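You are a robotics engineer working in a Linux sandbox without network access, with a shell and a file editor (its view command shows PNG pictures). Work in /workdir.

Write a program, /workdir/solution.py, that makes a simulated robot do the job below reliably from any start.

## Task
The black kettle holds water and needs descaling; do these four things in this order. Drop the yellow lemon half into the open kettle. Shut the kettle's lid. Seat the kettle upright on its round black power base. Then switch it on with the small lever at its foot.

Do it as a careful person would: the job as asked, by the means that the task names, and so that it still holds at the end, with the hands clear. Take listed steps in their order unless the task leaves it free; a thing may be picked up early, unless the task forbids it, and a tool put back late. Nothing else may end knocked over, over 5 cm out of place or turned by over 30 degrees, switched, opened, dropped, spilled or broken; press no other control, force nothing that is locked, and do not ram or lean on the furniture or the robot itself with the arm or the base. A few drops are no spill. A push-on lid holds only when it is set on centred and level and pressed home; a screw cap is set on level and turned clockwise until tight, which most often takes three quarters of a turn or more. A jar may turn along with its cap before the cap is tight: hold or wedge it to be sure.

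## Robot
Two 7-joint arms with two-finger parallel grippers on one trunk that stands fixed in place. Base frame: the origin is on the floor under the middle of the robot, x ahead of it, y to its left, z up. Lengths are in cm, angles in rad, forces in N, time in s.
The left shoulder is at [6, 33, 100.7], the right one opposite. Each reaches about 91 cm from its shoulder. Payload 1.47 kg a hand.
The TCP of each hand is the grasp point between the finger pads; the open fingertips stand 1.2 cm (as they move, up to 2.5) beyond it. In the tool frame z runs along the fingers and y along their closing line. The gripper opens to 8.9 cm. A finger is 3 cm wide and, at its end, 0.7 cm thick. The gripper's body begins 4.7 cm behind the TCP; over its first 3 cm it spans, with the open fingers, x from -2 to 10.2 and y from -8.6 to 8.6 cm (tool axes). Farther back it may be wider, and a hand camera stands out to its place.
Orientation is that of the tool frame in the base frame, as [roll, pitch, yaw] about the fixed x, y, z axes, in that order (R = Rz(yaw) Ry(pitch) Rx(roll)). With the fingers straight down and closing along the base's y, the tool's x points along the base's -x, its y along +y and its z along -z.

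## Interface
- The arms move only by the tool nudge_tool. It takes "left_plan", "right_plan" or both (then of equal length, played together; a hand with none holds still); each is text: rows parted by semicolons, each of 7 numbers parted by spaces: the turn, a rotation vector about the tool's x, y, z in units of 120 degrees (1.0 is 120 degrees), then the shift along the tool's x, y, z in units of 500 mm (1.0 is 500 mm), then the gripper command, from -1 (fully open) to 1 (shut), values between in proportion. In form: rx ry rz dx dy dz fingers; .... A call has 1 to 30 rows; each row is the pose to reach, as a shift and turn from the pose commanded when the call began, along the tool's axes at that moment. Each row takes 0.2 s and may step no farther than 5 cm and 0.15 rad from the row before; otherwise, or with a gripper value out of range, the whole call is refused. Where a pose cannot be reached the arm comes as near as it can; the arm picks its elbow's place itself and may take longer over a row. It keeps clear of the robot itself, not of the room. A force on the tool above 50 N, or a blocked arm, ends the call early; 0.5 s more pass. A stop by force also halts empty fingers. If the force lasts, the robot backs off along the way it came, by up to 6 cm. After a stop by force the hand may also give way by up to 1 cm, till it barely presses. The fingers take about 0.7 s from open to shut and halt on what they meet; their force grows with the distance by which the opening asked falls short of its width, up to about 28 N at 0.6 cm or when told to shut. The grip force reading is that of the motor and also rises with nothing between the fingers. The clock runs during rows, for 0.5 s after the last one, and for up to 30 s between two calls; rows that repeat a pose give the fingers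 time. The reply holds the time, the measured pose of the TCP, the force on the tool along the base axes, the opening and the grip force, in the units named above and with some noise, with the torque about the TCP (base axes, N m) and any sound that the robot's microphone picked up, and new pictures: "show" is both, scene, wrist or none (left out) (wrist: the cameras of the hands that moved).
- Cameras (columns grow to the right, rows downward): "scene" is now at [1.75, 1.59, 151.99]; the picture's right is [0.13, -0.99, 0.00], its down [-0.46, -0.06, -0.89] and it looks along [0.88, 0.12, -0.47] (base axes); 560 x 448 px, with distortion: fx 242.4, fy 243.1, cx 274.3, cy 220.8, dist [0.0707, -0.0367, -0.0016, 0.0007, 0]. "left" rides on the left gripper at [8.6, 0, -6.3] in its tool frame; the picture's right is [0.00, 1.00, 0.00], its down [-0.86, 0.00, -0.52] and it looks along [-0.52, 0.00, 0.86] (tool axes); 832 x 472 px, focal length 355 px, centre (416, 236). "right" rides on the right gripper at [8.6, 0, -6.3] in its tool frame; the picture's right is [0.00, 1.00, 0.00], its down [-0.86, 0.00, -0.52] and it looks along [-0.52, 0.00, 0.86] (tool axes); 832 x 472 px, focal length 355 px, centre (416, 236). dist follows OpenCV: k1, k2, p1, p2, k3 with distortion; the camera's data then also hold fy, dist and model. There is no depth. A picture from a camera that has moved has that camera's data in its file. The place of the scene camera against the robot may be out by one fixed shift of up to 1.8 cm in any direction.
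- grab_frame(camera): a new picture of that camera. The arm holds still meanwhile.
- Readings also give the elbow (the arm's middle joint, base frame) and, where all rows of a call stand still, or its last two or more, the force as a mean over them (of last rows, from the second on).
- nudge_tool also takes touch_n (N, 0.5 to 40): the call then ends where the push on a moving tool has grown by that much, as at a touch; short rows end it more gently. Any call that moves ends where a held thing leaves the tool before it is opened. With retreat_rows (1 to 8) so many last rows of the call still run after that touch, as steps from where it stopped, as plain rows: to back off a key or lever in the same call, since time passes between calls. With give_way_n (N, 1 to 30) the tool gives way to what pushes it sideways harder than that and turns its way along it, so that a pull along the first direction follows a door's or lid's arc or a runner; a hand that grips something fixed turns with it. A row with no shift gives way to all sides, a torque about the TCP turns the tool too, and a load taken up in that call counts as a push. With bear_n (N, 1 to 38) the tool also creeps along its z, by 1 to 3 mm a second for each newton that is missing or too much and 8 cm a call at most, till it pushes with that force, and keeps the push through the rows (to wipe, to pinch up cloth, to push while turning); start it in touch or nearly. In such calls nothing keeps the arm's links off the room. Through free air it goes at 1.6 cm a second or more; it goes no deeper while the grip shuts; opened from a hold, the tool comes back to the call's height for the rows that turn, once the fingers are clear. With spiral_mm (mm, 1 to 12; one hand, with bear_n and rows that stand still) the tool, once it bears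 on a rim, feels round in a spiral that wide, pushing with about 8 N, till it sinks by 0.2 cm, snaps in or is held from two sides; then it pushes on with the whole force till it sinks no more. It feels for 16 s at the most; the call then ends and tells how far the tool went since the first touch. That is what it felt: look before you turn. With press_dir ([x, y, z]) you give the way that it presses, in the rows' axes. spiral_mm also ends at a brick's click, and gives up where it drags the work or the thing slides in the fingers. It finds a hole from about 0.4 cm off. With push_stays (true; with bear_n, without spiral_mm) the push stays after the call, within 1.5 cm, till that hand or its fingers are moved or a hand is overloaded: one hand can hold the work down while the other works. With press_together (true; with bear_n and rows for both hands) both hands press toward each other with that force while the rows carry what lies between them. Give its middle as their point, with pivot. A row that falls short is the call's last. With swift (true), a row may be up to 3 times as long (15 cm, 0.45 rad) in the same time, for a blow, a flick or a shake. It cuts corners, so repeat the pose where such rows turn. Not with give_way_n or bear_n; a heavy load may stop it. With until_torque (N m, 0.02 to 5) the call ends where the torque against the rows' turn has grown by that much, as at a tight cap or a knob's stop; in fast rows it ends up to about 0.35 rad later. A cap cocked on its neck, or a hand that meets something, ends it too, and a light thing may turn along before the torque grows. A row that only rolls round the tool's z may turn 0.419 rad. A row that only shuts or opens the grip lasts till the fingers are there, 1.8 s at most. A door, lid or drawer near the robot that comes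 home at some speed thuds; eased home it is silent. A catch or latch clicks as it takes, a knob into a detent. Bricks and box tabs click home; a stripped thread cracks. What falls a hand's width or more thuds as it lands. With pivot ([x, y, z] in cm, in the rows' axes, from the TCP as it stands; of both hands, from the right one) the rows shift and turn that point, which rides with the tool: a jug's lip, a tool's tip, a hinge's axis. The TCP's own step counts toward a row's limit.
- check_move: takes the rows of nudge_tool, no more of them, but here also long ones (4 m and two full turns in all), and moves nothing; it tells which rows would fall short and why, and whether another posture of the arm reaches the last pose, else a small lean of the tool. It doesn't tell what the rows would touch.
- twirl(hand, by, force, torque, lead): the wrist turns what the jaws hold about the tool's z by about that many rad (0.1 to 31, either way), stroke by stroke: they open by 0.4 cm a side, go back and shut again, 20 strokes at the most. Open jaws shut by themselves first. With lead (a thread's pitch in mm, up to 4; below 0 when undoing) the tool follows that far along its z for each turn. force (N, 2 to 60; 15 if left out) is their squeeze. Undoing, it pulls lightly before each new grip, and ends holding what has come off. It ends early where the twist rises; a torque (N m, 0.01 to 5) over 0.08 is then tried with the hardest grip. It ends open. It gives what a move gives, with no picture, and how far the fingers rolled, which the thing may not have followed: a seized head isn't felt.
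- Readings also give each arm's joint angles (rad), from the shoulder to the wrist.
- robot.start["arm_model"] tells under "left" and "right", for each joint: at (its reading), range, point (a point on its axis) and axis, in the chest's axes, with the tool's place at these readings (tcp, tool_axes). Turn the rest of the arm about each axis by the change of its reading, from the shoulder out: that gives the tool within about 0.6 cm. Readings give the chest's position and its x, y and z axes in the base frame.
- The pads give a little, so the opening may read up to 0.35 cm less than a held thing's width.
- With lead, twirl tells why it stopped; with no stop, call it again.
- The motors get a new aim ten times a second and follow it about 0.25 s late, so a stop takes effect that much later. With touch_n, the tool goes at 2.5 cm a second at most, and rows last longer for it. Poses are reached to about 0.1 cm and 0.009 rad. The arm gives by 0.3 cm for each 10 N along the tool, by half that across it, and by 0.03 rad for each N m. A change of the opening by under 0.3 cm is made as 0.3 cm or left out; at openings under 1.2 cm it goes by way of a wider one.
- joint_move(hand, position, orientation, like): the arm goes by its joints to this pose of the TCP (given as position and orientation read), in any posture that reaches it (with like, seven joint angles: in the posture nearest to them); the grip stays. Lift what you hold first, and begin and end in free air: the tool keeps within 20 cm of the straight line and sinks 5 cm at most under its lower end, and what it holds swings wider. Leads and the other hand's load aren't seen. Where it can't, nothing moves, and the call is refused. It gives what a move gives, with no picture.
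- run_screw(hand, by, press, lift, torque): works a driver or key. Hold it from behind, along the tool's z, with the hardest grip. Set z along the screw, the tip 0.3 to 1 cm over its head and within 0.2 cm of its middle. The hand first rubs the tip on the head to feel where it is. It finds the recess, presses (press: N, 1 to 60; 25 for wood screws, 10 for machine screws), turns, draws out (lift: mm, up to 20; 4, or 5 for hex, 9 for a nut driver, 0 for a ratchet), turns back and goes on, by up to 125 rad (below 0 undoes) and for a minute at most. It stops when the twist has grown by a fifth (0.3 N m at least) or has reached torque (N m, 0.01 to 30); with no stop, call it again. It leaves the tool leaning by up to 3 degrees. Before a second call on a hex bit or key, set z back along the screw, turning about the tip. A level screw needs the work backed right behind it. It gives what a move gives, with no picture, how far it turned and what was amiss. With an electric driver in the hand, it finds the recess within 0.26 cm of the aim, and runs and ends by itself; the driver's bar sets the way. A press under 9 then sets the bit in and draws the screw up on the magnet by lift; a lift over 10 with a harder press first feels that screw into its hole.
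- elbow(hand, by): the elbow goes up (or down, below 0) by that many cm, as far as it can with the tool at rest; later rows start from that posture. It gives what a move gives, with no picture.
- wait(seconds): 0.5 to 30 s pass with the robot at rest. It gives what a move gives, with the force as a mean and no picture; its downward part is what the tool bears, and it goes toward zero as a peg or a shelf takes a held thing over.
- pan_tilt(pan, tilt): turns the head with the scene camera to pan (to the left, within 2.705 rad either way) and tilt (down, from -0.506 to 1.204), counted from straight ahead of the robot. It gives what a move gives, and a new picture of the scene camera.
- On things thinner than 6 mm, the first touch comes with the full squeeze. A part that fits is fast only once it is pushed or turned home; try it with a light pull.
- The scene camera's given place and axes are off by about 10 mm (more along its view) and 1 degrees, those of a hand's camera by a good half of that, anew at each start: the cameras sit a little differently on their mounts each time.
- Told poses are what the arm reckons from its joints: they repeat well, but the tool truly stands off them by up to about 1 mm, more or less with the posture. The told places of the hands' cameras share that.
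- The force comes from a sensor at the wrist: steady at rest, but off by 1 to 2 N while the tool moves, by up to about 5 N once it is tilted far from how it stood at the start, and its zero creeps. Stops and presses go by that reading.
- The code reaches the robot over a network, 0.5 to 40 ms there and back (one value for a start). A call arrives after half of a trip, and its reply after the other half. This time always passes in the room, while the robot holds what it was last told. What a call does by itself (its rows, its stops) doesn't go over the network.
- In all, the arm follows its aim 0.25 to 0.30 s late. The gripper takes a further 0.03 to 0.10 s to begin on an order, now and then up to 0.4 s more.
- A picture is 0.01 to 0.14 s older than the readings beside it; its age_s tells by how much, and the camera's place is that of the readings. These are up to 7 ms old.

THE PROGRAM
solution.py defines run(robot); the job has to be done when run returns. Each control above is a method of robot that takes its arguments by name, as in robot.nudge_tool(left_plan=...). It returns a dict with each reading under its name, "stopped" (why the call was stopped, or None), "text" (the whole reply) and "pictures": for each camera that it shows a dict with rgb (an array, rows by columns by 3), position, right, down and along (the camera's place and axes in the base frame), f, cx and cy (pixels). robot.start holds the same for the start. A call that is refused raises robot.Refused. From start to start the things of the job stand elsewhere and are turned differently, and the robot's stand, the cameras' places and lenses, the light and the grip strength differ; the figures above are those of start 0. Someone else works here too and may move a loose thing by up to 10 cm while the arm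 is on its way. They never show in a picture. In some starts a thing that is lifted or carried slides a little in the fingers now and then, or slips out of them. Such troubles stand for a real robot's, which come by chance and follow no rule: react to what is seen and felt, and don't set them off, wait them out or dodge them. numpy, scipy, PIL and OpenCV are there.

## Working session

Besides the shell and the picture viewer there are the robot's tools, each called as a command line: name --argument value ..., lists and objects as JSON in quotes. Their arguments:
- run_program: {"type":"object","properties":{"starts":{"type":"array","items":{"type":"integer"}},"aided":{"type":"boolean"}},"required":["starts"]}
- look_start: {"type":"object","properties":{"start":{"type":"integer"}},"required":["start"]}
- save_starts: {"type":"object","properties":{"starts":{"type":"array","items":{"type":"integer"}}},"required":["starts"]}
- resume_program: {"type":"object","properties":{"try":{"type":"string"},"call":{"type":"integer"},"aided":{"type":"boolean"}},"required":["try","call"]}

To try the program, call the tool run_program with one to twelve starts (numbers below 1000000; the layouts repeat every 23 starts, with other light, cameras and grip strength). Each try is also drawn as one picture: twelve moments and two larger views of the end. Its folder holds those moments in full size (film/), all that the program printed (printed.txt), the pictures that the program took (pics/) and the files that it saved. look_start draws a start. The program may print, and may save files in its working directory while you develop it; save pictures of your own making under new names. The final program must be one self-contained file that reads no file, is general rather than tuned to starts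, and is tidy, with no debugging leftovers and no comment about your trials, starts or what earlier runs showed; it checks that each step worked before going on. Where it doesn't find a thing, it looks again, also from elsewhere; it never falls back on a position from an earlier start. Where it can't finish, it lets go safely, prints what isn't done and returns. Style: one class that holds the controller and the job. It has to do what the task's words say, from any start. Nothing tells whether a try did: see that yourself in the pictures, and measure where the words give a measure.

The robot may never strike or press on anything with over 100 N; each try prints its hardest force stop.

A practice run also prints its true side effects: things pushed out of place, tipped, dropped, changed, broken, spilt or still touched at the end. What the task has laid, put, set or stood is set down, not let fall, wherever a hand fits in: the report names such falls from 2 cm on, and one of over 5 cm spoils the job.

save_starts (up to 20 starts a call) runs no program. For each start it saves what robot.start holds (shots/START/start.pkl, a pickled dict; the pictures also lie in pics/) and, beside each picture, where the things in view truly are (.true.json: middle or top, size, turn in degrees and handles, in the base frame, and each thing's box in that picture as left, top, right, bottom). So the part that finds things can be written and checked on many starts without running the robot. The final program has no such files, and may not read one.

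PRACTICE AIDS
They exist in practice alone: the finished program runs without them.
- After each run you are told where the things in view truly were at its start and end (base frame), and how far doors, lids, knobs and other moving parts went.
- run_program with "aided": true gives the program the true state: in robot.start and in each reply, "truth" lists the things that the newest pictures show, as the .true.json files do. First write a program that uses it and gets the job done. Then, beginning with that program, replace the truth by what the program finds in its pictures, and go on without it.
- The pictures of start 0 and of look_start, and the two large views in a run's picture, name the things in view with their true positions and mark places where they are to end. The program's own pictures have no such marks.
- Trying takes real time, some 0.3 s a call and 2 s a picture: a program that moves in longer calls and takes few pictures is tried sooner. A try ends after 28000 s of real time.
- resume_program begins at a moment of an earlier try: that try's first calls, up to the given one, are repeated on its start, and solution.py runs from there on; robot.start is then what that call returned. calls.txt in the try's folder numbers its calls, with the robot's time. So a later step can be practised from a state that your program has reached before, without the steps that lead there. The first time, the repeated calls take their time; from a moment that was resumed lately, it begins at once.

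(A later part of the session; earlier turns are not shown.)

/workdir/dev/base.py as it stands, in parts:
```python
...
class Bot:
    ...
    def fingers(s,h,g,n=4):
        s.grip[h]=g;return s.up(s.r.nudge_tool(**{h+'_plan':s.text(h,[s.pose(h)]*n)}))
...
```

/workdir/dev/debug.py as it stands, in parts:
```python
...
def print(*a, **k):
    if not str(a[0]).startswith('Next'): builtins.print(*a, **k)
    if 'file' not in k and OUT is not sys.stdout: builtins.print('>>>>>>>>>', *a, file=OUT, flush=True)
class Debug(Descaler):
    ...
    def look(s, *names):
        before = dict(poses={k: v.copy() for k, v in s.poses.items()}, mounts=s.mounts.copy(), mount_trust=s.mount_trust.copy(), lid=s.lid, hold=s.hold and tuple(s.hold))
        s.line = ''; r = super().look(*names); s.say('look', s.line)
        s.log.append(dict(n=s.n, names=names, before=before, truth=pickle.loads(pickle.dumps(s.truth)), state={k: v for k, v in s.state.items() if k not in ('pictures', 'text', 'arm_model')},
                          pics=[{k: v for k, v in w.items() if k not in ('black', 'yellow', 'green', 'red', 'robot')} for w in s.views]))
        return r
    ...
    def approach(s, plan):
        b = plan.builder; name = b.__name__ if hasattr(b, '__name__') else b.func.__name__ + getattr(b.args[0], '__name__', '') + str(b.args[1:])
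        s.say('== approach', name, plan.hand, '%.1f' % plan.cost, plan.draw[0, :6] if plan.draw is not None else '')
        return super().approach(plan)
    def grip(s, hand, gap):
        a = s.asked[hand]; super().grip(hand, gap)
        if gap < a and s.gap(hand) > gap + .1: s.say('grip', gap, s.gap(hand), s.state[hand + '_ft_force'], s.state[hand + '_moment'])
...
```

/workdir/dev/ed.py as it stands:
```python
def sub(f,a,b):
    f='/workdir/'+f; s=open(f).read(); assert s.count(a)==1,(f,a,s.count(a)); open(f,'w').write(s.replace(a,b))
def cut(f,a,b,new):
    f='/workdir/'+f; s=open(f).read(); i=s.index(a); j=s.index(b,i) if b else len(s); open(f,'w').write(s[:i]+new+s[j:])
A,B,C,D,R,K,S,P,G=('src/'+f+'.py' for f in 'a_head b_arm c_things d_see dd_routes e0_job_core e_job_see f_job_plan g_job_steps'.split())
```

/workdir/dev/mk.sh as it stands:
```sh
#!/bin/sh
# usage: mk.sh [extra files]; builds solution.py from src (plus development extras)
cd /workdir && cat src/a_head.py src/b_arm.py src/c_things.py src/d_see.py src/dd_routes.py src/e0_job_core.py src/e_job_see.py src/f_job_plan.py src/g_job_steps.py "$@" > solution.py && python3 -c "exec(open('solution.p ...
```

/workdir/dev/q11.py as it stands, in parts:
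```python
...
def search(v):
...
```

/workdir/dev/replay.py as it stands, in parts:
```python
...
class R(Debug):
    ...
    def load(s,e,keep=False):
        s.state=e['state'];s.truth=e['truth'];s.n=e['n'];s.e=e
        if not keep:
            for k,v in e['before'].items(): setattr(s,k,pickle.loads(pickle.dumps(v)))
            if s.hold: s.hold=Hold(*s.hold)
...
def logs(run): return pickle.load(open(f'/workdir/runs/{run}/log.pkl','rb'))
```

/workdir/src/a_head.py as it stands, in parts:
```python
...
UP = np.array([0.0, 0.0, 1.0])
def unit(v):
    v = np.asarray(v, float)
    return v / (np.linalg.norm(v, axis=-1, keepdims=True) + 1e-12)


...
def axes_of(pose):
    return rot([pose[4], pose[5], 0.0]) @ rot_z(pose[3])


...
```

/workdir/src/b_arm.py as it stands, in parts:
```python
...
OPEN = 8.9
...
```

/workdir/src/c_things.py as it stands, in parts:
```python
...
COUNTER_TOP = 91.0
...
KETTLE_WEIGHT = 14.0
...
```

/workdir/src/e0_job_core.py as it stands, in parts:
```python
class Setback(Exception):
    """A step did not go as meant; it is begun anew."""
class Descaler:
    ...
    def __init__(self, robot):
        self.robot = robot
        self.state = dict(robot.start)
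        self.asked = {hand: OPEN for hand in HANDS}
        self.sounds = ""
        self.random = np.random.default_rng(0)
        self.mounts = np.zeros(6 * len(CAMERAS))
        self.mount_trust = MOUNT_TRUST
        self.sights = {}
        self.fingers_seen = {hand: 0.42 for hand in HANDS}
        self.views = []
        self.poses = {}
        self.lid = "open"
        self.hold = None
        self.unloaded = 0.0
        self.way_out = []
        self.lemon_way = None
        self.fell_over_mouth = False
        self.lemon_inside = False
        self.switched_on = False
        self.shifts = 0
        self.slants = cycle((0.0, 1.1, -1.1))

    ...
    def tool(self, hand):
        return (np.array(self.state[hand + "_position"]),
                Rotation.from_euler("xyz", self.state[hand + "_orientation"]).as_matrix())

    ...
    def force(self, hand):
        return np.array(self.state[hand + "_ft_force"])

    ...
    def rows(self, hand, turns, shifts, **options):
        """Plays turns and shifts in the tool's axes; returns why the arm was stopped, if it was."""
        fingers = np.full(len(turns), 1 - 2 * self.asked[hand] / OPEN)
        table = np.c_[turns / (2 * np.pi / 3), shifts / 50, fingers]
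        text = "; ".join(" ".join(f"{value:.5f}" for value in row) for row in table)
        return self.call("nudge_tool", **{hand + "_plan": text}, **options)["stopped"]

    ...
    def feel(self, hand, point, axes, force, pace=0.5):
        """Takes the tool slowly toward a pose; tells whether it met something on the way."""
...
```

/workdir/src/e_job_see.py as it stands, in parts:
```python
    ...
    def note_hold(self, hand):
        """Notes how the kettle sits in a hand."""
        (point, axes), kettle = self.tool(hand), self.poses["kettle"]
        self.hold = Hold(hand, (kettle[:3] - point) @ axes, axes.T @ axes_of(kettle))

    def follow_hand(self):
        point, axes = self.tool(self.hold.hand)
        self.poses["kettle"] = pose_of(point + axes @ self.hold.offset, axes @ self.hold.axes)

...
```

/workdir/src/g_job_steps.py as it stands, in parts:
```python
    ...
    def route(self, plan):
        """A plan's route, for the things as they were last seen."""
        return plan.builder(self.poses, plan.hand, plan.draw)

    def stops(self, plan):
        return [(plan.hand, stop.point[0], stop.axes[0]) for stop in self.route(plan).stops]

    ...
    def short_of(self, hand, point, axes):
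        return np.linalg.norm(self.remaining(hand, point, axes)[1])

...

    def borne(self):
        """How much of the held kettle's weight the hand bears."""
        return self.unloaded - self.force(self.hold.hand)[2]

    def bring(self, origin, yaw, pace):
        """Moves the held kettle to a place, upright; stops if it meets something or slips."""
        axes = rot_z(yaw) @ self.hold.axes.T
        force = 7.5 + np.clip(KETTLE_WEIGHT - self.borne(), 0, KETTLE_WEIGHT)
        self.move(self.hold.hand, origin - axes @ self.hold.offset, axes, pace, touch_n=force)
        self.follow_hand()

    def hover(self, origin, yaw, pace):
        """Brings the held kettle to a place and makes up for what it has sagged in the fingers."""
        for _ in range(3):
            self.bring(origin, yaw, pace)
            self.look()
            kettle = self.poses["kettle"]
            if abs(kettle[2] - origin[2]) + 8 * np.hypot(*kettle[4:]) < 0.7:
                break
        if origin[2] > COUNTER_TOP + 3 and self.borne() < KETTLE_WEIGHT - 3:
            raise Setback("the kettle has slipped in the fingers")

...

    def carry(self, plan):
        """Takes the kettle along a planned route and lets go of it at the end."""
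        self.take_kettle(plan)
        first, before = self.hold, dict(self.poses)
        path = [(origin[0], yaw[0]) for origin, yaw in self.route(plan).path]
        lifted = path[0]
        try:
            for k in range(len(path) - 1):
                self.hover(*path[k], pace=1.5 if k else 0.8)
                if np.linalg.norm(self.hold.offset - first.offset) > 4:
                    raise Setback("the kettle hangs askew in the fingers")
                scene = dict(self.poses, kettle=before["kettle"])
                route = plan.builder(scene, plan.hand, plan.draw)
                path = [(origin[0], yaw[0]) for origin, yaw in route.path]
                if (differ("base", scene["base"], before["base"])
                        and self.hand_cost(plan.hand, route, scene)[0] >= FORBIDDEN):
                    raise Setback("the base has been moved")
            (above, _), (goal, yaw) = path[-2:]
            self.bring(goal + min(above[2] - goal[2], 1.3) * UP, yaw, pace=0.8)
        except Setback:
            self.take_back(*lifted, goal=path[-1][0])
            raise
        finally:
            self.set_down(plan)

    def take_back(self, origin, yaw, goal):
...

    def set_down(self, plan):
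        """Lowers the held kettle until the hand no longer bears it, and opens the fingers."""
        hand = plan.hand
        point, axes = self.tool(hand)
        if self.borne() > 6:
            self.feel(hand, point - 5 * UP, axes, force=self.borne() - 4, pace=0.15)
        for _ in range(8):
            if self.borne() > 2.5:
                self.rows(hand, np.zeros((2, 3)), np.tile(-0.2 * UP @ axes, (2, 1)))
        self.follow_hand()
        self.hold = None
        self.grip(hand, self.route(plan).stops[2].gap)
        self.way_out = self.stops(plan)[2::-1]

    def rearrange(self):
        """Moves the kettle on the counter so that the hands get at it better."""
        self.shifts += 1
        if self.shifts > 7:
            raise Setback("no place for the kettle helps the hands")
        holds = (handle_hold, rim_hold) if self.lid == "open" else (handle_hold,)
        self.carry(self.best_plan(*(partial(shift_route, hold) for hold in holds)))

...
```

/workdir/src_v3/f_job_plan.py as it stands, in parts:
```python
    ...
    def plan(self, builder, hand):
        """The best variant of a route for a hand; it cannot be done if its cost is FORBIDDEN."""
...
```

View /tmp/o.png

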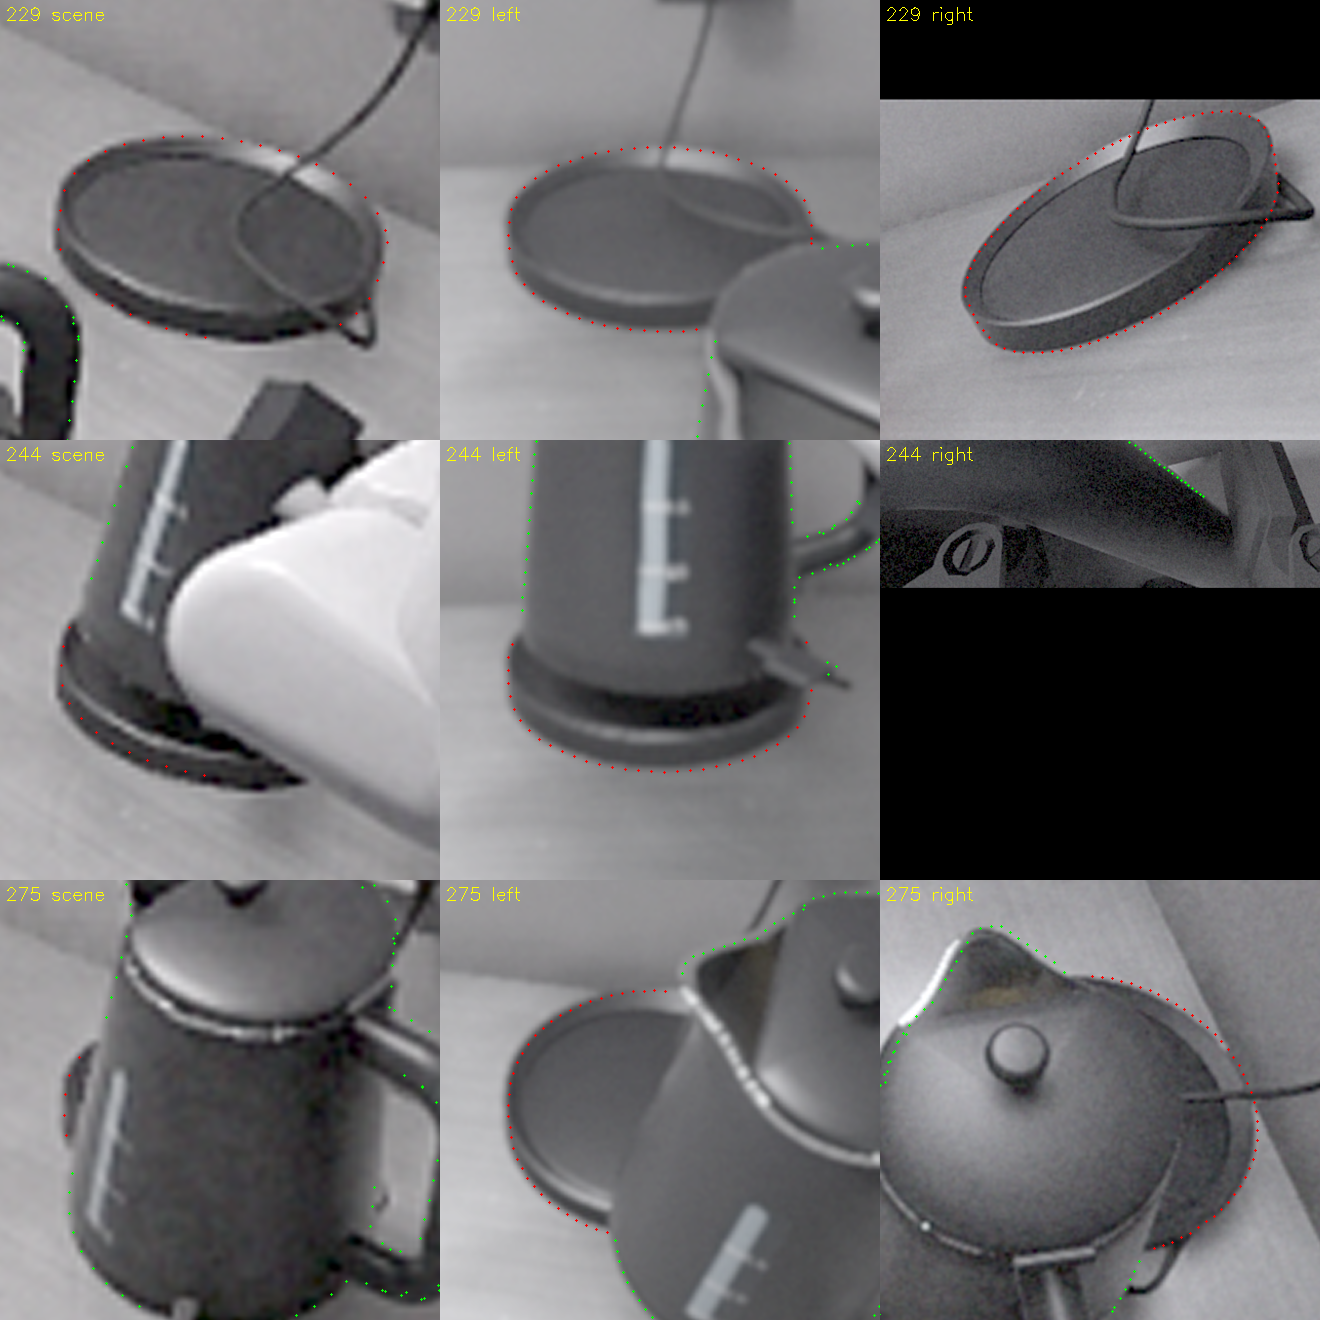

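```bash
cd /workdir && cat > dev/q22.py <<'EOF'
# every release of the kettle: forces before/after opening, height, outcome
import pickle,glob,numpy as np,sys,re,math
np.set_printoptions(precision=1, suppress=True, linewidth=220)
pats=sys.argv[1:] or ['015','019','02[026]','03[1-9]']
for d in sorted(sum((glob.glob('runs/'+p+'_*') for p in pats),[])):
    try: calls=pickle.load(open(d+'/calls.pkl','rb')); log=pickle.load(open(d+'/log.pkl','rb'))
    except Exception: continue
    tr=open(d+'/trace.txt').read().splitlines()
    ap=[(int(l.split()[0]),l) for l in tr if '== approach' in l]
    C={c[0]:c for c in calls}
    def K(n,name):
        for m in range(n,0,-1):
            if m in C:
                for t in C[m][3].get('truth') or []:
                    if t['name']==name: return t
    for i,(n,l) in enumerate(ap):
        if 'seat_route' not in l: continue
        end=ap[i+1][0] if i+1<len(ap) else calls[-1][0]
        h=l.split()[5]; seg=[c for c in calls if n<c[0]<=end]
        rel=[k for k in range(1,len(seg)) if seg[k][3][h+'_finger_gap']>seg[k-1][3][h+'_finger_gap']+1.2 and 7<seg[k][3][h+'_finger_gap']<7.8 and seg[k-1][3][h+'_finger_gap']>2]
        if not rel: continue
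        k=rel[-1]; m=seg[k][0]
        nxt=[e for e in log if e['n']>m]
        bz=nxt[0]['before']['poses']['kettle'] if nxt else None
        kk=K(end,'kettle'); b0=K(n,'kettle base'); b1=K(end,'kettle base')
        if not b0: continue
        bp=lambda b:np.array((b.get('top') or b['centre'])[:2])
        y=math.radians(kk['yaw']); foot=np.array(kk['centre'][:2])-3.17*np.array([math.cos(y),math.sin(y)])
        F=[np.array(seg[j][3][h+'_ft_force']) for j in range(k-1,min(k+4,len(seg)))]
        f0=F[-1] if len(F) else 0
        hd=re.search(r'float64\((-?[\d.]{4})',l)
        print(d[5:].replace('_start','/'),'L%d'%(int(d.split('start')[1])%23),n,'plough '+hd.group(1) if hd else 'direct','zb %.2f'%(bz[2]-92.65) if bz is not None else '','-> z %.1f t%d off %.1f basemoved %.1f'%(kk['centre'][2]-102.4,kk['tilt'],np.linalg.norm(foot-bp(b1)),np.linalg.norm(bp(b1)-bp(b0))),'F',' '.join('%.1f'%np.linalg.norm(f-f0) for f in F[:-1]))
EOF
python3 dev/q22.py
```

```text
015/0 L0 81 direct zb 0.12 -> z 0.0 t0 off 0.1 basemoved 0.0 F 6.7 0.4 0.5 0.1
015/10 L10 126 direct zb 0.61 -> z 0.9 t5 off 0.5 basemoved 0.0 F 6.6 3.6 0.5 0.5
015/10 L10 195 direct zb 0.70 -> z 0.7 t4 off 1.3 basemoved 0.0 F 7.9 1.0 0.9 1.0
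015/10 L10 245 direct zb 0.69 -> z 0.8 t5 off 0.8 basemoved 0.0 F 6.5 5.5 1.0 0.8
015/10 L10 295 direct zb 0.73 -> z 0.7 t4 off 1.0 basemoved 0.0 F 8.6 1.8 0.2 0.5
015/10 L10 347 direct zb 0.66 -> z 0.7 t4 off 1.3 basemoved 0.0 F 6.6 1.0 0.9 0.9
015/11 L11 91 direct zb 0.05 -> z 0.0 t0 off 0.0 basemoved 0.0 F 6.2 0.8 0.6 0.5
015/25 L2 74 direct zb 0.20 -> z 0.0 t0 off 0.2 basemoved 0.0 F 7.2 0.8 1.0 1.0
015/26 L3 120 direct zb 0.18 -> z 0.0 t0 off 0.2 basemoved 0.0 F 5.4 0.5 0.3 0.2
015/4 L4 72 direct zb 0.22 -> z 0.0 t0 off 0.4 basemoved 0.0 F 4.4 0.2 0.1 0.1
015/5 L5 159 direct zb 0.35 -> z 0.0 t0 off 0.6 basemoved 0.0 F 6.1 0.5 0.5 0.4
015/6 L6 72 direct zb 0.03 -> z 0.0 t0 off 0.2 basemoved 0.0 F 6.3 2.8 0.2 0.4
015/7 L7 120 direct zb 0.24 -> z 0.0 t0 off 0.1 basemoved 0.0 F 9.2 0.5 0.7 0.4
015/8 L8 71 direct zb 0.02 -> z 0.0 t0 off 0.2 basemoved 0.0 F 7.0 0.1 0.2 0.4
015/9 L9 78 direct zb 0.12 -> z 0.0 t0 off 0.4 basemoved 0.0 F 9.2 0.6 0.5 0.5
019/23 L0 80 direct zb 0.15 -> z 0.0 t0 off 0.2 basemoved 0.0 F 2.5 0.2 0.5 0.3
019/24 L1 85 direct zb -0.16 -> z 0.0 t0 off 0.4 basemoved 0.0 F 3.2 0.7 0.4 0.6
019/27 L4 77 direct zb 0.12 -> z 0.0 t0 off 0.4 basemoved 0.0 F 3.5 1.1 1.0 0.8
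019/28 L5 147 direct zb 0.34 -> z 0.2 t3 off 1.2 basemoved 0.0 F 2.3 1.6 1.2 1.1
019/28 L5 193 plough -0.24 zb 0.22 -> z 0.2 t3 off 1.5 basemoved 0.1 F 3.0 1.4 0.8 1.2
019/28 L5 225 plough 0.84 zb 0.07 -> z 0.0 t0 off 0.1 basemoved 0.0 F 3.7 0.9 0.9 0.8
019/29 L6 90 direct zb 0.23 -> z 0.0 t0 off 0.6 basemoved 0.0 F 2.0 2.1 1.8 1.8
019/30 L7 159 direct zb 0.01 -> z 0.0 t0 off 0.3 basemoved 0.0 F 3.8 1.8 0.2 0.2
019/31 L8 73 direct zb 0.90 -> z 0.6 t5 off 3.5 basemoved 0.0 F 3.1 0.1 0.2 0.4
019/31 L8 128 plough 0.35 zb 0.18 -> z 0.0 t0 off 0.2 basemoved 0.0 F 3.2 0.9 0.3 0.2
019/32 L9 115 direct zb 0.09 -> z 0.0 t0 off 0.1 basemoved 0.0 F 2.5 0.1 0.4 0.2
019/33 L10 126 direct zb 0.58 -> z 0.7 t5 off 1.0 basemoved 0.0 F 3.2 2.9 0.3 0.3
019/33 L10 178 plough -1.14 zb 0.02 -> z 0.0 t0 off 0.6 basemoved 0.0 F 1.6 0.7 1.0 1.0
019/34 L11 94 direct zb 0.16 -> z 0.3 t5 off 3.6 basemoved 0.0 F 3.3 0.2 0.1 0.3
019/34 L11 140 plough 0.22 zb -0.01 -> z 0.3 t4 off 3.2 basemoved 0.0 F 3.6 0.1 0.1 0.4
019/34 L11 195 plough 1.32 zb 0.07 -> z 0.3 t3 off 1.9 basemoved 0.0 F 1.9 0.1 0.2 0.1
019/34 L11 247 plough -0.87 zb 0.15 -> z 0.3 t4 off 3.2 basemoved 0.0 F 2.5 0.4 0.4 0.3
019/34 L11 301 plough 0.22 zb -0.02 -> z 0.3 t4 off 3.1 basemoved 0.0 F 3.0 0.3 0.2 0.1
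019/34 L11 356 plough 1.32 zb -0.08 -> z 0.3 t4 off 3.1 basemoved 0.0 F 3.2 0.2 0.2 0.1
019/34 L11 408 plough -0.87 zb 0.26 -> z 0.0 t0 off 0.1 basemoved 0.1 F 3.1 0.5 0.4 0.4
019/48 L2 85 direct zb 0.02 -> z 0.0 t0 off 0.2 basemoved 0.0 F 3.6 0.2 0.4 0.2
019/49 L3 127 direct zb 0.25 -> z 0.0 t0 off 0.4 basemoved 0.0 F 2.4 0.2 0.2 0.3
020/46 L0 119 direct zb -0.00 -> z 0.0 t0 off 0.5 basemoved 0.5 F 3.2 0.7 1.0 1.0
020/50 L4 97 direct zb 0.16 -> z 0.7 t0 off 5.7 basemoved 5.9 F 3.6 0.9 0.4 0.4
020/51 L5 133 direct zb 2.86 -> z -1.6 t0 off 17.6 basemoved 10.3 F 16.6 5.2 4.9 0.5
020/51 L5 178 direct zb 0.18 -> z 0.0 t0 off 0.2 basemoved 0.0 F 1.7 0.7 0.9 0.5
020/52 L6 131 direct zb 0.11 -> z 0.0 t0 off 0.5 basemoved 0.2 F 3.4 0.1 0.4 0.2
020/54 L8 113 direct zb 0.05 -> z 0.0 t0 off 0.0 basemoved 0.0 F 2.7 0.2 0.5 0.7
020/55 L9 162 direct zb 0.03 -> z 0.0 t0 off 0.3 basemoved 0.0 F 3.6 0.8 1.0 0.8
022/47 L1 95 direct zb -0.01 -> z -96.8 t96 off 39.1 basemoved 0.5 F 19.1 20.5 28.7 34.2
022/53 L7 172 direct zb 0.17 -> z 0.0 t0 off 0.2 basemoved 0.0 F 1.8 0.3 0.5 0.2
022/56 L10 122 direct zb -1.36 -> z -1.6 t0 off 33.9 basemoved 0.0 F 2.3 0.8 0.7 0.7
022/56 L10 162 direct zb 0.68 -> z 0.7 t5 off 0.9 basemoved 0.0 F 2.5 3.0 0.1 0.2
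022/56 L10 214 plough -1.19 zb 0.65 -> z 0.3 t2 off 0.9 basemoved 0.0 F 5.7 2.9 0.3 0.2
022/56 L10 279 plough -0.09 zb 0.84 -> z 0.0 t0 off 0.5 basemoved 0.0 F 4.2 0.2 0.3 0.5
022/57 L11 95 direct zb 1.55 -> z -1.6 t0 off 19.4 basemoved 0.0 F 11.9 12.8 4.6 0.4
022/57 L11 144 direct zb 0.31 -> z 0.0 t0 off 0.6 basemoved 0.0 F 2.7 5.0 0.5 0.6
022/71 L2 86 direct zb 2.24 -> z -3.0 t96 off 16.4 basemoved 0.0 F 13.9 10.8 6.5 5.4
022/72 L3 129 direct zb -2.22 -> z -1.6 t0 off 34.3 basemoved 0.0 F 4.4 1.5 1.7 1.7
022/72 L3 169 direct zb 0.19 -> z 0.0 t0 off 0.2 basemoved 0.0 F 2.4 0.6 0.3 0.2
022/73 L4 81 direct zb 0.76 -> z -1.6 t0 off 17.1 basemoved 1.3 F 11.9 12.6 6.0 0.5
022/73 L4 126 direct zb 0.03 -> z 0.0 t0 off 0.2 basemoved 0.0 F 3.4 0.2 0.2 0.2
022/74 L5 81 direct zb 2.70 -> z -1.6 t0 off 31.8 basemoved 1.0 F 3.0 5.6 10.1 0.2
022/74 L5 123 direct zb -0.79 -> z -1.6 t0 off 32.1 basemoved 0.0 F 4.5 0.4 0.2 0.4
022/74 L5 165 direct zb -0.93 -> z -1.6 t0 off 32.5 basemoved 0.0 F 2.6 0.4 0.6 0.4
022/74 L5 207 direct zb 0.11 -> z 0.0 t0 off 0.0 basemoved 0.0 F 2.8 0.2 0.1 0.2
026/46 L0 83 direct zb -1.45 -> z -1.6 t0 off 19.4 basemoved 0.6 F 2.9 0.3 0.2 0.3
026/46 L0 140 direct zb 0.13 -> z 0.0 t0 off 0.1 basemoved 0.0 F 2.4 0.4 0.2 0.0
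026/47 L1 76 direct zb 2.70 -> z 0.0 t11 off 15.4 basemoved 0.1 F 5.3 0.7 0.6 5.0
026/50 L4 76 direct zb -1.69 -> z -1.6 t0 off 42.4 basemoved 0.0 F 2.7 0.3 0.2 0.1
026/50 L4 138 direct zb 0.74 -> z 0.7 t4 off 3.0 basemoved 0.0 F 2.5 0.4 1.0 3.1
026/50 L4 226 plough 0.04 zb 0.17 -> z 0.0 t0 off 0.1 basemoved 0.0 F 2.5 0.1 0.1 0.2
026/54 L8 83 direct zb 1.52 -> z 0.7 t0 off 8.0 basemoved 0.4 F 0.8 0.6 0.8 0.4
026/54 L8 148 plough 0.34 zb 0.15 -> z 0.0 t0 off 0.1 basemoved 0.0 F 3.6 0.6 0.2 0.3
026/71 L2 79 direct zb -1.15 -> z -1.6 t0 off 23.2 basemoved 0.0 F 3.2 5.0 0.6 0.5
026/71 L2 151 direct zb 0.12 -> z 0.0 t0 off 0.1 basemoved 0.0 F 3.6 0.1 0.1 0.1
026/75 L6 79 direct zb -1.38 -> z -1.6 t0 off 35.1 basemoved 0.0 F 2.7 2.3 0.2 0.3
026/75 L6 143 direct zb -1.47 -> z -1.6 t0 off 35.3 basemoved 0.0 F 3.1 0.5 0.3 0.3
026/75 L6 194 direct zb 0.15 -> z 0.0 t0 off 0.3 basemoved 0.0 F 3.0 0.3 0.4 0.4
026/76 L7 151 direct zb -1.43 -> z -1.6 t0 off 22.2 basemoved 0.0 F 2.9 5.9 0.4 0.2
026/76 L7 214 direct zb 0.14 -> z 0.0 t0 off 0.5 basemoved 0.0 F 3.0 0.2 0.3 0.4
031/32 L9 81 direct zb 0.21 -> z 0.0 t0 off 0.2 basemoved 0.0 F 2.7 0.4 0.3 0.1
031/34 L11 85 direct zb 0.17 -> z 0.0 t0 off 0.2 basemoved 0.0 F 1.2 0.1 0.2 0.2
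031/47 L1 109 direct zb 0.09 -> z 0.0 t0 off 0.3 basemoved 0.0 F 3.8 0.1 2.4 1.9
031/55 L9 81 direct zb -1.48 -> z -1.6 t0 off 26.9 basemoved 0.0 F 2.7 0.4 0.2 0.3
031/55 L9 137 direct zb 0.09 -> z 0.0 t0 off 0.3 basemoved 0.0 F 3.2 0.3 0.2 0.8
031/69 L0 113 direct zb 0.15 -> z 0.0 t0 off 0.2 basemoved 0.0 F 1.6 0.4 0.3 0.3
031/77 L8 73 direct zb -0.01 -> z 0.0 t0 off 0.5 basemoved 0.0 F 3.3 0.4 0.3 0.4
031/79 L10 110 direct zb 0.54 -> z 0.6 t5 off 1.2 basemoved 0.0 F 6.2 0.4 0.2 3.6
031/79 L10 165 plough -1.21 zb 0.40 -> z 0.0 t0 off 0.6 basemoved 0.0 F 3.5 4.1 0.8 0.3
031/93 L1 75 direct zb 0.22 -> z 0.0 t0 off 0.2 basemoved 0.0 F 3.1 0.4 0.1 0.3
032/100 L8 92 direct zb 0.05 -> z 0.0 t0 off 0.3 basemoved 0.0 F 3.7 0.4 0.6 0.5
032/92 L0 135 direct zb 0.15 -> z 0.0 t0 off 0.3 basemoved 0.0 F 1.7 0.3 0.1 0.4
032/94 L2 115 direct zb 0.05 -> z 0.0 t0 off 0.1 basemoved 0.0 F 3.0 0.2 0.5 0.3
032/95 L3 204 direct zb 0.17 -> z 0.0 t0 off 0.3 basemoved 0.0 F 3.4 0.3 0.2 0.4
032/96 L4 97 direct zb 0.10 -> z 0.0 t0 off 0.5 basemoved 0.0 F 3.0 0.2 0.1 0.1
032/97 L5 99 direct zb 0.12 -> z 0.0 t0 off 0.1 basemoved 0.1 F 3.1 0.3 0.2 0.2
032/98 L6 110 direct zb 0.08 -> z 0.0 t0 off 0.1 basemoved 0.0 F 3.9 0.3 0.2 0.3
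032/99 L7 140 direct zb 0.15 -> z 0.0 t0 off 0.3 basemoved 0.0 F 3.7 0.8 0.6 0.5
033/101 L9 96 direct zb -1.55 -> z -1.6 t0 off 26.7 basemoved 0.0 F 3.6 0.5 0.2 0.2
033/101 L9 157 direct zb 0.24 -> z 0.0 t0 off 0.3 basemoved 0.0 F 3.3 0.2 0.0 0.2
033/102 L10 145 direct zb -1.44 -> z -1.6 t0 off 39.6 basemoved 0.0 F 3.6 0.3 0.5 0.4
033/102 L10 214 direct zb 0.80 -> z -0.5 t16 off 13.6 basemoved 1.5 F 8.9 3.6 5.0 2.1
033/102 L10 275 plough -1.32 zb -0.05 -> z 0.4 t5 off 4.1 basemoved 2.7 F 3.8 0.4 0.3 0.4
033/103 L11 103 direct zb -1.24 -> z -1.6 t0 off 21.5 basemoved 0.0 F 2.4 0.4 0.3 0.3
033/103 L11 161 direct zb -1.23 -> z -1.6 t0 off 21.4 basemoved 0.0 F 2.7 0.4 0.4 0.1
033/103 L11 234 direct zb 0.27 -> z 0.0 t0 off 0.3 basemoved 0.0 F 3.7 0.1 0.4 0.3
033/115 L0 185 direct zb 0.09 -> z 0.0 t0 off 0.0 basemoved 0.0 F 2.7 0.2 0.3 0.3
033/117 L2 87 direct zb 0.05 -> z 0.0 t0 off 0.1 basemoved 0.0 F 3.6 0.6 0.2 0.1
033/119 L4 125 direct zb -1.88 -> z -1.6 t0 off 41.6 basemoved 0.0 F 3.0 0.3 0.3 0.4
033/119 L4 185 direct zb 0.05 -> z 0.0 t0 off 0.4 basemoved 0.0 F 2.3 0.8 0.4 0.5
033/120 L5 101 direct zb -1.85 -> z -1.6 t0 off 31.9 basemoved 0.1 F 2.8 0.2 0.6 0.2
033/120 L5 160 direct zb 0.07 -> z 0.0 t0 off 0.3 basemoved 0.0 F 2.5 0.4 0.6 0.7
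033/47 L1 98 direct zb -1.18 -> z -1.6 t0 off 41.5 basemoved 0.0 F 3.5 0.4 0.4 0.1
033/47 L1 160 direct zb -1.37 -> z -1.6 t0 off 41.4 basemoved 0.0 F 3.6 1.5 0.4 0.2
033/47 L1 219 direct zb 0.08 -> z 0.0 t0 off 0.2 basemoved 0.0 F 3.8 0.4 0.4 0.2
```

```bash
cd /workdir && cat > dev/q23.py <<'EOF'
exec(open('/workdir/dev/replay.py').read())
for run in ['033_start102','031_start79']+['032_start%d'%k for k in (92,94,95,96,97,98,99,100)]+['031_start47','031_start55','031_start34']:
    L=logs(run)
    for e in (L[1],L[-1]):
        P=e['before']['poses']; c=P['counter']; b=(P['base'][:3]-c[:3])@axes_of(c)
        builtins.print(run,int(run.split('start')[1])%23,b[:2],'to plug %.1f'%np.linalg.norm(b[:2]-[61,19.8]),end=' | ')
    builtins.print()
EOF
python3 dev/q23.py; for r in 033_start47 033_start103 026_start75 022_start74 031_start55; do grep -B1 -A1 "STOP.*row [0-9] " runs/$r/trace.txt | cut -c1-60,100-170 | head -12; echo; done
```

```text
033_start102 10 [51.08 24.38] to plug 10.9 | 033_start102 10 [53.45 23.15] to plug 8.3 | 
031_start79 10 [50.88 24.41] to plug 11.1 | 031_start79 10 [50.96 24.29] to plug 11.0 | 
032_start92 0 [37.06 26.28] to plug 24.8 | 032_start92 0 [37.21 26.03] to plug 24.6 | 
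032_start94 2 [31.51 19.46] to plug 29.5 | 032_start94 2 [31.52 19.19] to plug 29.5 | 
032_start95 3 [40.18 38.73] to plug 28.1 | 032_start95 3 [40.33 38.9 ] to plug 28.1 | 
032_start96 4 [47.03 44.87] to plug 28.7 | 032_start96 4 [46.66 45.03] to plug 29.0 | 
032_start97 5 [36.89 26.04] to plug 24.9 | 032_start97 5 [37.06 25.77] to plug 24.7 | 
032_start98 6 [50.89 20.12] to plug 10.1 | 032_start98 6 [50.84 20.01] to plug 10.2 | 
032_start99 7 [22.44 30.99] to plug 40.1 | 032_start99 7 [22.51 30.67] to plug 40.0 | 
032_start100 8 [41.94 13.59] to plug 20.0 | 032_start100 8 [41.74 13.47] to plug 20.3 | 
031_start47 1 [52.67 26.9 ] to plug 10.9 | 031_start47 1 [52.71 26.86] to plug 10.9 | 
031_start55 9 [33.59 39.46] to plug 33.7 | 031_start55 9 [33.27 39.37] to plug 33.9 | 
031_start34 11 [28.65 12.48] to plug 33.2 | 031_start34 11 [28.75 12.45] to plug 33.1 | 
126   153 #### fault [ 1.    1.    1.    1.    1.   -0.26 -0]
127   156 STOP stopped in row 6 (right hand): the force on t; the  [1.7, -1.1, 1.6] [-1.4, 0.1, -6.1]
130   156 look  K60(-0.3 -0.5 z0.1 y-2 t4.6/7) BMISS
--
186   241 look  K74(-0.3 -0.0 z0.0 y0 t1.2/1) B79(-0.1 0.1)
187   245 STOP stopped in row 7 (right hand): the force on t; the  [1.7, -1.0, 1.7] [-0.1, 0.7, -14.3]
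190   245 look  K75(-0.1 0.2 z0.1 y-0 t1.0/0) BMISS

131   151 look  K64(-0.1 0.1 z0.4 y0 t0.3/1) B66/65(0.1 -0.2
132   152 STOP stopped in row 3 (right hand): the force on t; the  [0.2, -0.1, 1.4] [0.8, -0.8, -15.7]
135   152 look  K67(-0.4 0.1 z0.4 y1 t1.6/2) B69(0.0 -0.1)

106   132 #### fault [ 1.    1.    1.    1.    1.   -0.49 -0  1.    1.    1.    1.    1.    1.    1.    1.  ]
107   134 STOP stopped in row 6 (right hand): the force on t; the  [0.5, 1.0, -0.3] [-1.8, -0.2, 0.6]
110   134 look  K39MISS B84(0.1 0.0)
--
166   208 look  K77(-0.1 -0.0 z0.1 y0 t1.1/1) B75(0.1 -0.3)
167   212 STOP stopped in row 6 (right hand): the force on t; the  [0.6, 0.9, -0.2] [-2.9, 1.4, -11.9]
170   212 look  K63(-0.1 -0.0 z0.3 y0 t1.1/1) B73(0.1 -0.3)

108   134 #### fault [ 1.    1.    1.   -0.35 -0.35 -0.35 -0  1.    1.  ]
109   136 STOP stopped in row 4 (right hand): the force on t; the  [0.1, 0.2, 0.3] [-0.6, 0.9, -4.1]
>>>>>>>>> Setback: stopped in row 4 (right hand): the force sked; the commanded pose now lies on the row's line, as far along as th

107   127 look  K72(-0.0 0.1 z0.1 y-0 t0.6/1) B74(0.2 -0.0)
108   133 STOP stopped in row 9 (right hand): the force on t; the  [0.2, -0.1, -0.1] [2.2, 0.2, -15.7]
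111   133 look  K68(0.4 0.2 z0.1 y-2 t0.8/1) BMISS
```

```bash
cd /workdir && cat > /tmp/e.py <<'EOF'
exec(open('/workdir/dev/ed.py').read())
sub(K,"        self.unloaded = 0.0\n","        self.unloaded = np.zeros(3)\n")
cut(G,"    def borne(self):","    def bring(self",'''    def push(self, hand):
        """The force on the hand that is at the kettle, less what it read while it was free."""
        return self.force(hand) - self.tool(hand)[1] @ self.unloaded

    def borne(self):
        """How much of the held kettle's weight the hand bears."""
        return -self.push(self.hold.hand)[2]

    def give_way(self, hand):
        """Follows the push on a hand in small steps until little of it is left."""
        for _ in range(8):
            push = self.push(hand) @ self.tool(hand)[1]
            if np.linalg.norm(push) > 2.8:
                self.rows(hand, np.zeros((2, 3)), np.tile(0.2 * unit(push), (2, 1)))

''')
cut(G,"    def hover(self","    def carry(self",'''    def hangs_level(self, height):
        self.look()
        kettle = self.poses["kettle"]
        return abs(kettle[2] - height) + 8 * np.hypot(*kettle[4:]) < 0.7

    def hover(self, origin, yaw, pace):
        """Brings the held kettle to a place and makes up for what it has sagged in the fingers."""
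        for attempt in range(4):
            try:
                self.bring(origin, yaw, pace)
                if self.hangs_level(origin[2]):
                    break
            except Setback:
                if attempt > 1 or not self.hangs_level(origin[2]):
                    raise
        if origin[2] > COUNTER_TOP + 3 and self.borne() < KETTLE_WEIGHT - 3:
            raise Setback("the kettle has slipped in the fingers")

    def take_kettle(self, plan):
        hand, grasp = plan.hand, self.approach(plan)[2]
        opening = self.asked[hand]
        self.unloaded = self.force(hand) @ self.tool(hand)[1]
        self.feel(*grasp, force=6)
        if self.short_of(*grasp) > 0.8:
            raise Setback("the fingers ran into the kettle")
        self.grip(hand, 0.0)
        if not max(opening - 3.6, 0.2) < self.gap(hand) < opening - 1.5:
            self.let_go(plan)
            raise Setback("the fingers missed their hold on the kettle")
        self.note_hold(hand)

''')
sub(G,"            self.set_down(plan)\n","            self.set_down(plan.hand)\n            self.let_go(plan)\n")
cut(G,"    def set_down(self","    def rearrange(self",'''    def set_down(self, hand):
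        """Lowers the held kettle until the hand no longer bears it."""
        point, axes = self.tool(hand)
        if self.borne() > 6:
            self.feel(hand, point - 5 * UP, axes, force=self.borne() - 4, pace=0.15)
        self.give_way(hand)
        self.follow_hand()
        self.hold = None

    def let_go(self, plan):
        """Opens the fingers and draws them off the kettle without taking it along."""
        hand, gap = plan.hand, self.route(plan).stops[2].gap
        for opening in (gap, gap, OPEN, OPEN):
            self.grip(hand, opening)
            self.look()
            gate, entry, grasp = self.stops(plan)[:3]
            self.way_out = [entry, gate]
            self.feel(*grasp, force=4)
            self.give_way(hand)
            if not self.feel(*entry, force=4) and np.linalg.norm(self.push(hand)) < 3.5:
                return

''')
EOF
python3 /tmp/e.py; dev/mk.sh dev/debug.py
```

```text
1566 solution.py
```

run_program --starts '[102,125,148,171,194,55,118,122]' --aided true

```text
start 102: the program ran to its end; ended at 347 s after 292 calls; force stops 0; side effects: none; picture: runs/034_start102/film.png
truly, at the start (base frame, cm): lemon half middle [93.7, 21.4, 93.0], turned -3.0 degrees; kettle middle [64.5, 8.5, 100.8], turned -137.0 degrees; kettle lid middle [63.0, 7.0, 116.6], turned to 81.8 degrees (shut 0.0, open 82.0); kettle base top [90.2, -20.8, 92.7], turned 60.0 degrees; kettle switch middle [56.2, 13.9, 93.2], turned to 0.0 degrees (shut 0.0, open 14.0)
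truly, at the end (base frame, cm): kettle middle [88.5, -23.1, 102.4], turned -117.0 degrees; kettle lid middle [89.9, -20.7, 112.5], turned to -0.0 degrees (shut 0.0, open 82.0); kettle switch middle [79.0, -20.9, 93.9], turned to 14.0 degrees (shut 0.0, open 14.0)
truly, parts that move: kettle lid turns from 0 (shut) to 82 (open) degrees: 81.8 at the start, -0 to 82 on the way, -0 at the end; kettle switch turns from 0 (shut) to 14 (open) degrees: 0 at the start, 0 to 14 on the way, 14 at the end; top sink unit drawer slides from 0 (shut) to 475 (open) mm: 0 at the start, 0 to 0 on the way, 0 at the end; second sink unit drawer slides from 0 (shut) to 475 (open) mm: 0 at the start, 0 to 0 on the way, 0 at the end
Done.

start 125: the program ran to its end; ended at 352 s after 289 calls; force stops 0; side effects: none; picture: runs/034_start125/film.png
truly, at the start (base frame, cm): lemon half middle [93.7, 21.4, 93.0], turned -3.0 degrees; kettle middle [64.5, 8.5, 100.8], turned -137.0 degrees; kettle lid middle [63.0, 7.0, 116.6], turned to 81.8 degrees (shut 0.0, open 82.0); kettle base top [90.2, -20.8, 92.7], turned 60.0 degrees; kettle switch middle [56.2, 13.9, 93.2], turned to 0.0 degrees (shut 0.0, open 14.0)
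truly, at the end (base frame, cm): kettle middle [88.3, -23.0, 102.4], turned -123.0 degrees; kettle lid middle [89.9, -20.7, 112.5], turned to -0.0 degrees (shut 0.0, open 82.0); kettle switch middle [79.0, -19.8, 93.9], turned to 14.0 degrees (shut 0.0, open 14.0)
truly, parts that move: kettle lid turns from 0 (shut) to 82 (open) degrees: 81.8 at the start, -0 to 82 on the way, -0 at the end; kettle switch turns from 0 (shut) to 14 (open) degrees: 0 at the start, 0 to 14 on the way, 14 at the end; top sink unit drawer slides from 0 (shut) to 475 (open) mm: 0 at the start, 0 to 0 on the way, 0 at the end; second sink unit drawer slides from 0 (shut) to 475 (open) mm: 0 at the start, 0 to 0 on the way, 0 at the end
Done.

start 148: the program ran to its end; ended at 345 s after 294 calls; force stops 0; side effects: none; picture: runs/034_start148/film.png
truly, at the start (base frame, cm): lemon half middle [93.7, 21.4, 93.0], turned -3.0 degrees; kettle middle [64.5, 8.5, 100.8], turned -137.0 degrees; kettle lid middle [63.0, 7.0, 116.6], turned to 81.8 degrees (shut 0.0, open 82.0); kettle base top [90.2, -20.8, 92.7], turned 60.0 degrees; kettle switch middle [56.2, 13.9, 93.2], turned to 0.0 degrees (shut 0.0, open 14.0)
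truly, at the end (base frame, cm): kettle middle [89.0, -23.1, 102.4], turned -113.0 degrees; kettle lid middle [90.2, -20.6, 112.5], turned to -0.0 degrees (shut 0.0, open 82.0); kettle switch middle [79.3, -21.5, 93.9], turned to 14.0 degrees (shut 0.0, open 14.0)
truly, parts that move: kettle lid turns from 0 (shut) to 82 (open) degrees: 81.8 at the start, -0 to 82 on the way, -0 at the end; kettle switch turns from 0 (shut) to 14 (open) degrees: 0 at the start, 0 to 14 on the way, 14 at the end; top sink unit drawer slides from 0 (shut) to 475 (open) mm: 0 at the start, 0 to 0 on the way, 0 at the end; second sink unit drawer slides from 0 (shut) to 475 (open) mm: 0 at the start, 0 to 0 on the way, 0 at the end
Done.

start 171: the program ran to its end; ended at 344 s after 288 calls; force stops 0; side effects: none; picture: runs/034_start171/film.png
truly, at the start (base frame, cm): lemon half middle [93.7, 21.4, 93.0], turned -3.0 degrees; kettle middle [64.5, 8.5, 100.8], turned -137.0 degrees; kettle lid middle [63.0, 7.0, 116.6], turned to 81.8 degrees (shut 0.0, open 82.0); kettle base top [90.2, -20.8, 92.7], turned 60.0 degrees; kettle switch middle [56.2, 13.9, 93.2], turned to 0.0 degrees (shut 0.0, open 14.0)
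truly, at the end (base frame, cm): kettle middle [88.8, -23.1, 102.4], turned -119.0 degrees; kettle lid middle [90.2, -20.7, 112.5], turned to -0.0 degrees (shut 0.0, open 82.0); kettle switch middle [79.3, -20.5, 93.9], turned to 14.0 degrees (shut 0.0, open 14.0)
truly, parts that move: kettle lid turns from 0 (shut) to 82 (open) degrees: 81.8 at the start, -0 to 82 on the way, -0 at the end; kettle switch turns from 0 (shut) to 14 (open) degrees: 0 at the start, 0 to 14 on the way, 14 at the end; top sink unit drawer slides from 0 (shut) to 475 (open) mm: 0 at the start, 0 to 0 on the way, 0 at the end; second sink unit drawer slides from 0 (shut) to 475 (open) mm: 0 at the start, 0 to 0 on the way, 0 at the end
Done.

start 194: the program ran to its end; ended at 289 s after 242 calls; force stops 0; side effects: none; picture: runs/034_start194/film.png
truly, at the start (base frame, cm): lemon half middle [93.7, 21.4, 93.0], turned -3.0 degrees; kettle middle [64.5, 8.5, 100.8], turned -137.0 degrees; kettle lid middle [63.0, 7.0, 116.6], turned to 81.8 degrees (shut 0.0, open 82.0); kettle base top [90.2, -20.8, 92.7], turned 60.0 degrees; kettle switch middle [56.2, 13.9, 93.2], turned to 0.0 degrees (shut 0.0, open 14.0)
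truly, at the end (base frame, cm): kettle middle [87.4, -21.8, 102.4], turned -151.0 degrees; kettle lid middle [89.8, -20.5, 112.5], turned to -0.0 degrees (shut 0.0, open 82.0); kettle switch middle [80.7, -14.5, 93.9], turned to 14.0 degrees (shut 0.0, open 14.0)
truly, parts that move: kettle lid turns from 0 (shut) to 82 (open) degrees: 81.8 at the start, -0 to 81.8 on the way, -0 at the end; kettle switch turns from 0 (shut) to 14 (open) degrees: 0 at the start, 0 to 14 on the way, 14 at the end; top sink unit drawer slides from 0 (shut) to 475 (open) mm: 0 at the start, 0 to 0 on the way, 0 at the end; second sink unit drawer slides from 0 (shut) to 475 (open) mm: 0 at the start, 0 to 0 on the way, 0 at the end
Done.

start 55: the program ran to its end; ended at 210 s after 168 calls; force stops 0; side effects: none; picture: runs/034_start55/film.png
truly, at the start (base frame, cm): lemon half middle [56.9, 17.2, 93.0], turned -55.0 degrees; kettle middle [78.9, -19.3, 100.8], turned -66.0 degrees; kettle lid middle [79.8, -21.3, 116.6], turned to 81.8 degrees (shut 0.0, open 82.0); kettle base top [86.2, 9.0, 92.7], turned 176.0 degrees; kettle switch middle [71.0, -25.4, 93.2], turned to 0.0 degrees (shut 0.0, open 14.0)
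truly, at the end (base frame, cm): kettle middle [85.9, 6.1, 102.4], turned -100.0 degrees; kettle lid middle [86.4, 8.8, 112.5], turned to -0.0 degrees (shut 0.0, open 82.0); kettle switch middle [76.1, 5.5, 93.9], turned to 14.0 degrees (shut 0.0, open 14.0); sponge middle [64.8, 33.0, 92.6]
truly, parts that move: kettle lid turns from 0 (shut) to 82 (open) degrees: 81.8 at the start, -0 to 81.8 on the way, -0 at the end; kettle switch turns from 0 (shut) to 14 (open) degrees: 0 at the start, 0 to 14 on the way, 14 at the end; top sink unit drawer slides from 0 (shut) to 475 (open) mm: 0 at the start, 0 to 0 on the way, 0 at the end; second sink unit drawer slides from 0 (shut) to 475 (open) mm: 0 at the start, 0 to 0 on the way, 0 at the end
Done.

start 118: the program ran to its end; ended at 332 s after 260 calls; force stops 0; side effects: none; picture: runs/034_start118/film.png
truly, at the start (base frame, cm): lemon half middle [57.0, 22.1, 93.0], turned 32.0 degrees; kettle middle [60.7, 3.6, 100.8], turned 82.0 degrees; kettle lid middle [60.9, 5.7, 116.6], turned to 81.8 degrees (shut 0.0, open 82.0); kettle base top [87.7, 13.5, 92.7], turned 173.0 degrees; kettle switch middle [70.6, 4.6, 93.2], turned to 0.0 degrees (shut 0.0, open 14.0)
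truly, at the end (base frame, cm): kettle middle [85.3, 11.6, 102.4], turned -142.0 degrees; kettle lid middle [87.5, 13.3, 112.5], turned to -0.0 degrees (shut 0.0, open 82.0); kettle switch middle [77.6, 17.8, 93.9], turned to 14.0 degrees (shut 0.0, open 14.0); sponge middle [59.8, 38.0, 92.6]
truly, parts that move: kettle lid turns from 0 (shut) to 82 (open) degrees: 81.8 at the start, -0 to 81.9 on the way, -0 at the end; kettle switch turns from 0 (shut) to 14 (open) degrees: 0 at the start, 0 to 14 on the way, 14 at the end; top sink unit drawer slides from 0 (shut) to 475 (open) mm: 0 at the start, 0 to 0 on the way, 0 at the end; second sink unit drawer slides from 0 (shut) to 475 (open) mm: 0 at the start, 0 to 0 on the way, 0 at the end
Setback: stopped in row 4 (left hand): the force on the tool changed by as much as was asked; the commanded pose now lies on the row's line, as far along as the tool got.
Done.

start 122: the program ran to its end; ended at 494 s after 416 calls; force stops 0; side effects: none; picture: runs/034_start122/film.png
truly, at the start (base frame, cm): lemon half middle [79.1, 23.7, 93.0], turned 87.0 degrees; kettle middle [80.9, -17.7, 100.8], turned 8.0 degrees; kettle lid middle [83.0, -17.3, 116.6], turned to 81.8 degrees (shut 0.0, open 82.0); kettle base top [70.1, 5.5, 92.7], turned 166.0 degrees; kettle switch middle [84.6, -26.9, 93.2], turned to 0.0 degrees (shut 0.0, open 14.0)
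truly, at the end (base frame, cm): kettle middle [68.5, 8.2, 102.4], turned 119.0 degrees; kettle lid middle [69.8, 5.7, 112.5], turned to -0.0 degrees (shut 0.0, open 82.0); kettle switch middle [75.8, 14.9, 93.9], turned to 14.0 degrees (shut 0.0, open 14.0); sponge middle [59.8, 38.0, 92.6]
truly, parts that move: kettle lid turns from 0 (shut) to 82 (open) degrees: 81.8 at the start, -0 to 82 on the way, -0 at the end; kettle switch turns from 0 (shut) to 14 (open) degrees: 0 at the start, 0 to 14 on the way, 14 at the end; top sink unit drawer slides from 0 (shut) to 475 (open) mm: 0 at the start, 0 to 0 on the way, 0 at the end; second sink unit drawer slides from 0 (shut) to 475 (open) mm: 0 at the start, 0 to 0 on the way, 0 at the end; tap spout turns from 0 (shut) to 60 (open) degrees: 0 at the start, 0 to 0 on the way, 0 at the end
Setback: stopped in row 7 (right hand): the force on the tool changed by as much as was asked; the commanded pose now lies on the row's line, as far along as the tool got.
Setback: stopped in row 8 (right hand): the force on the tool changed by as much as was asked; the commanded pose now lies on the row's line, as far along as the tool got.
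Setback: stopped in row 4 (left hand): the force on the tool changed by as much as was asked; the commanded pose now lies on the row's line, as far along as the tool got.
Done.
```

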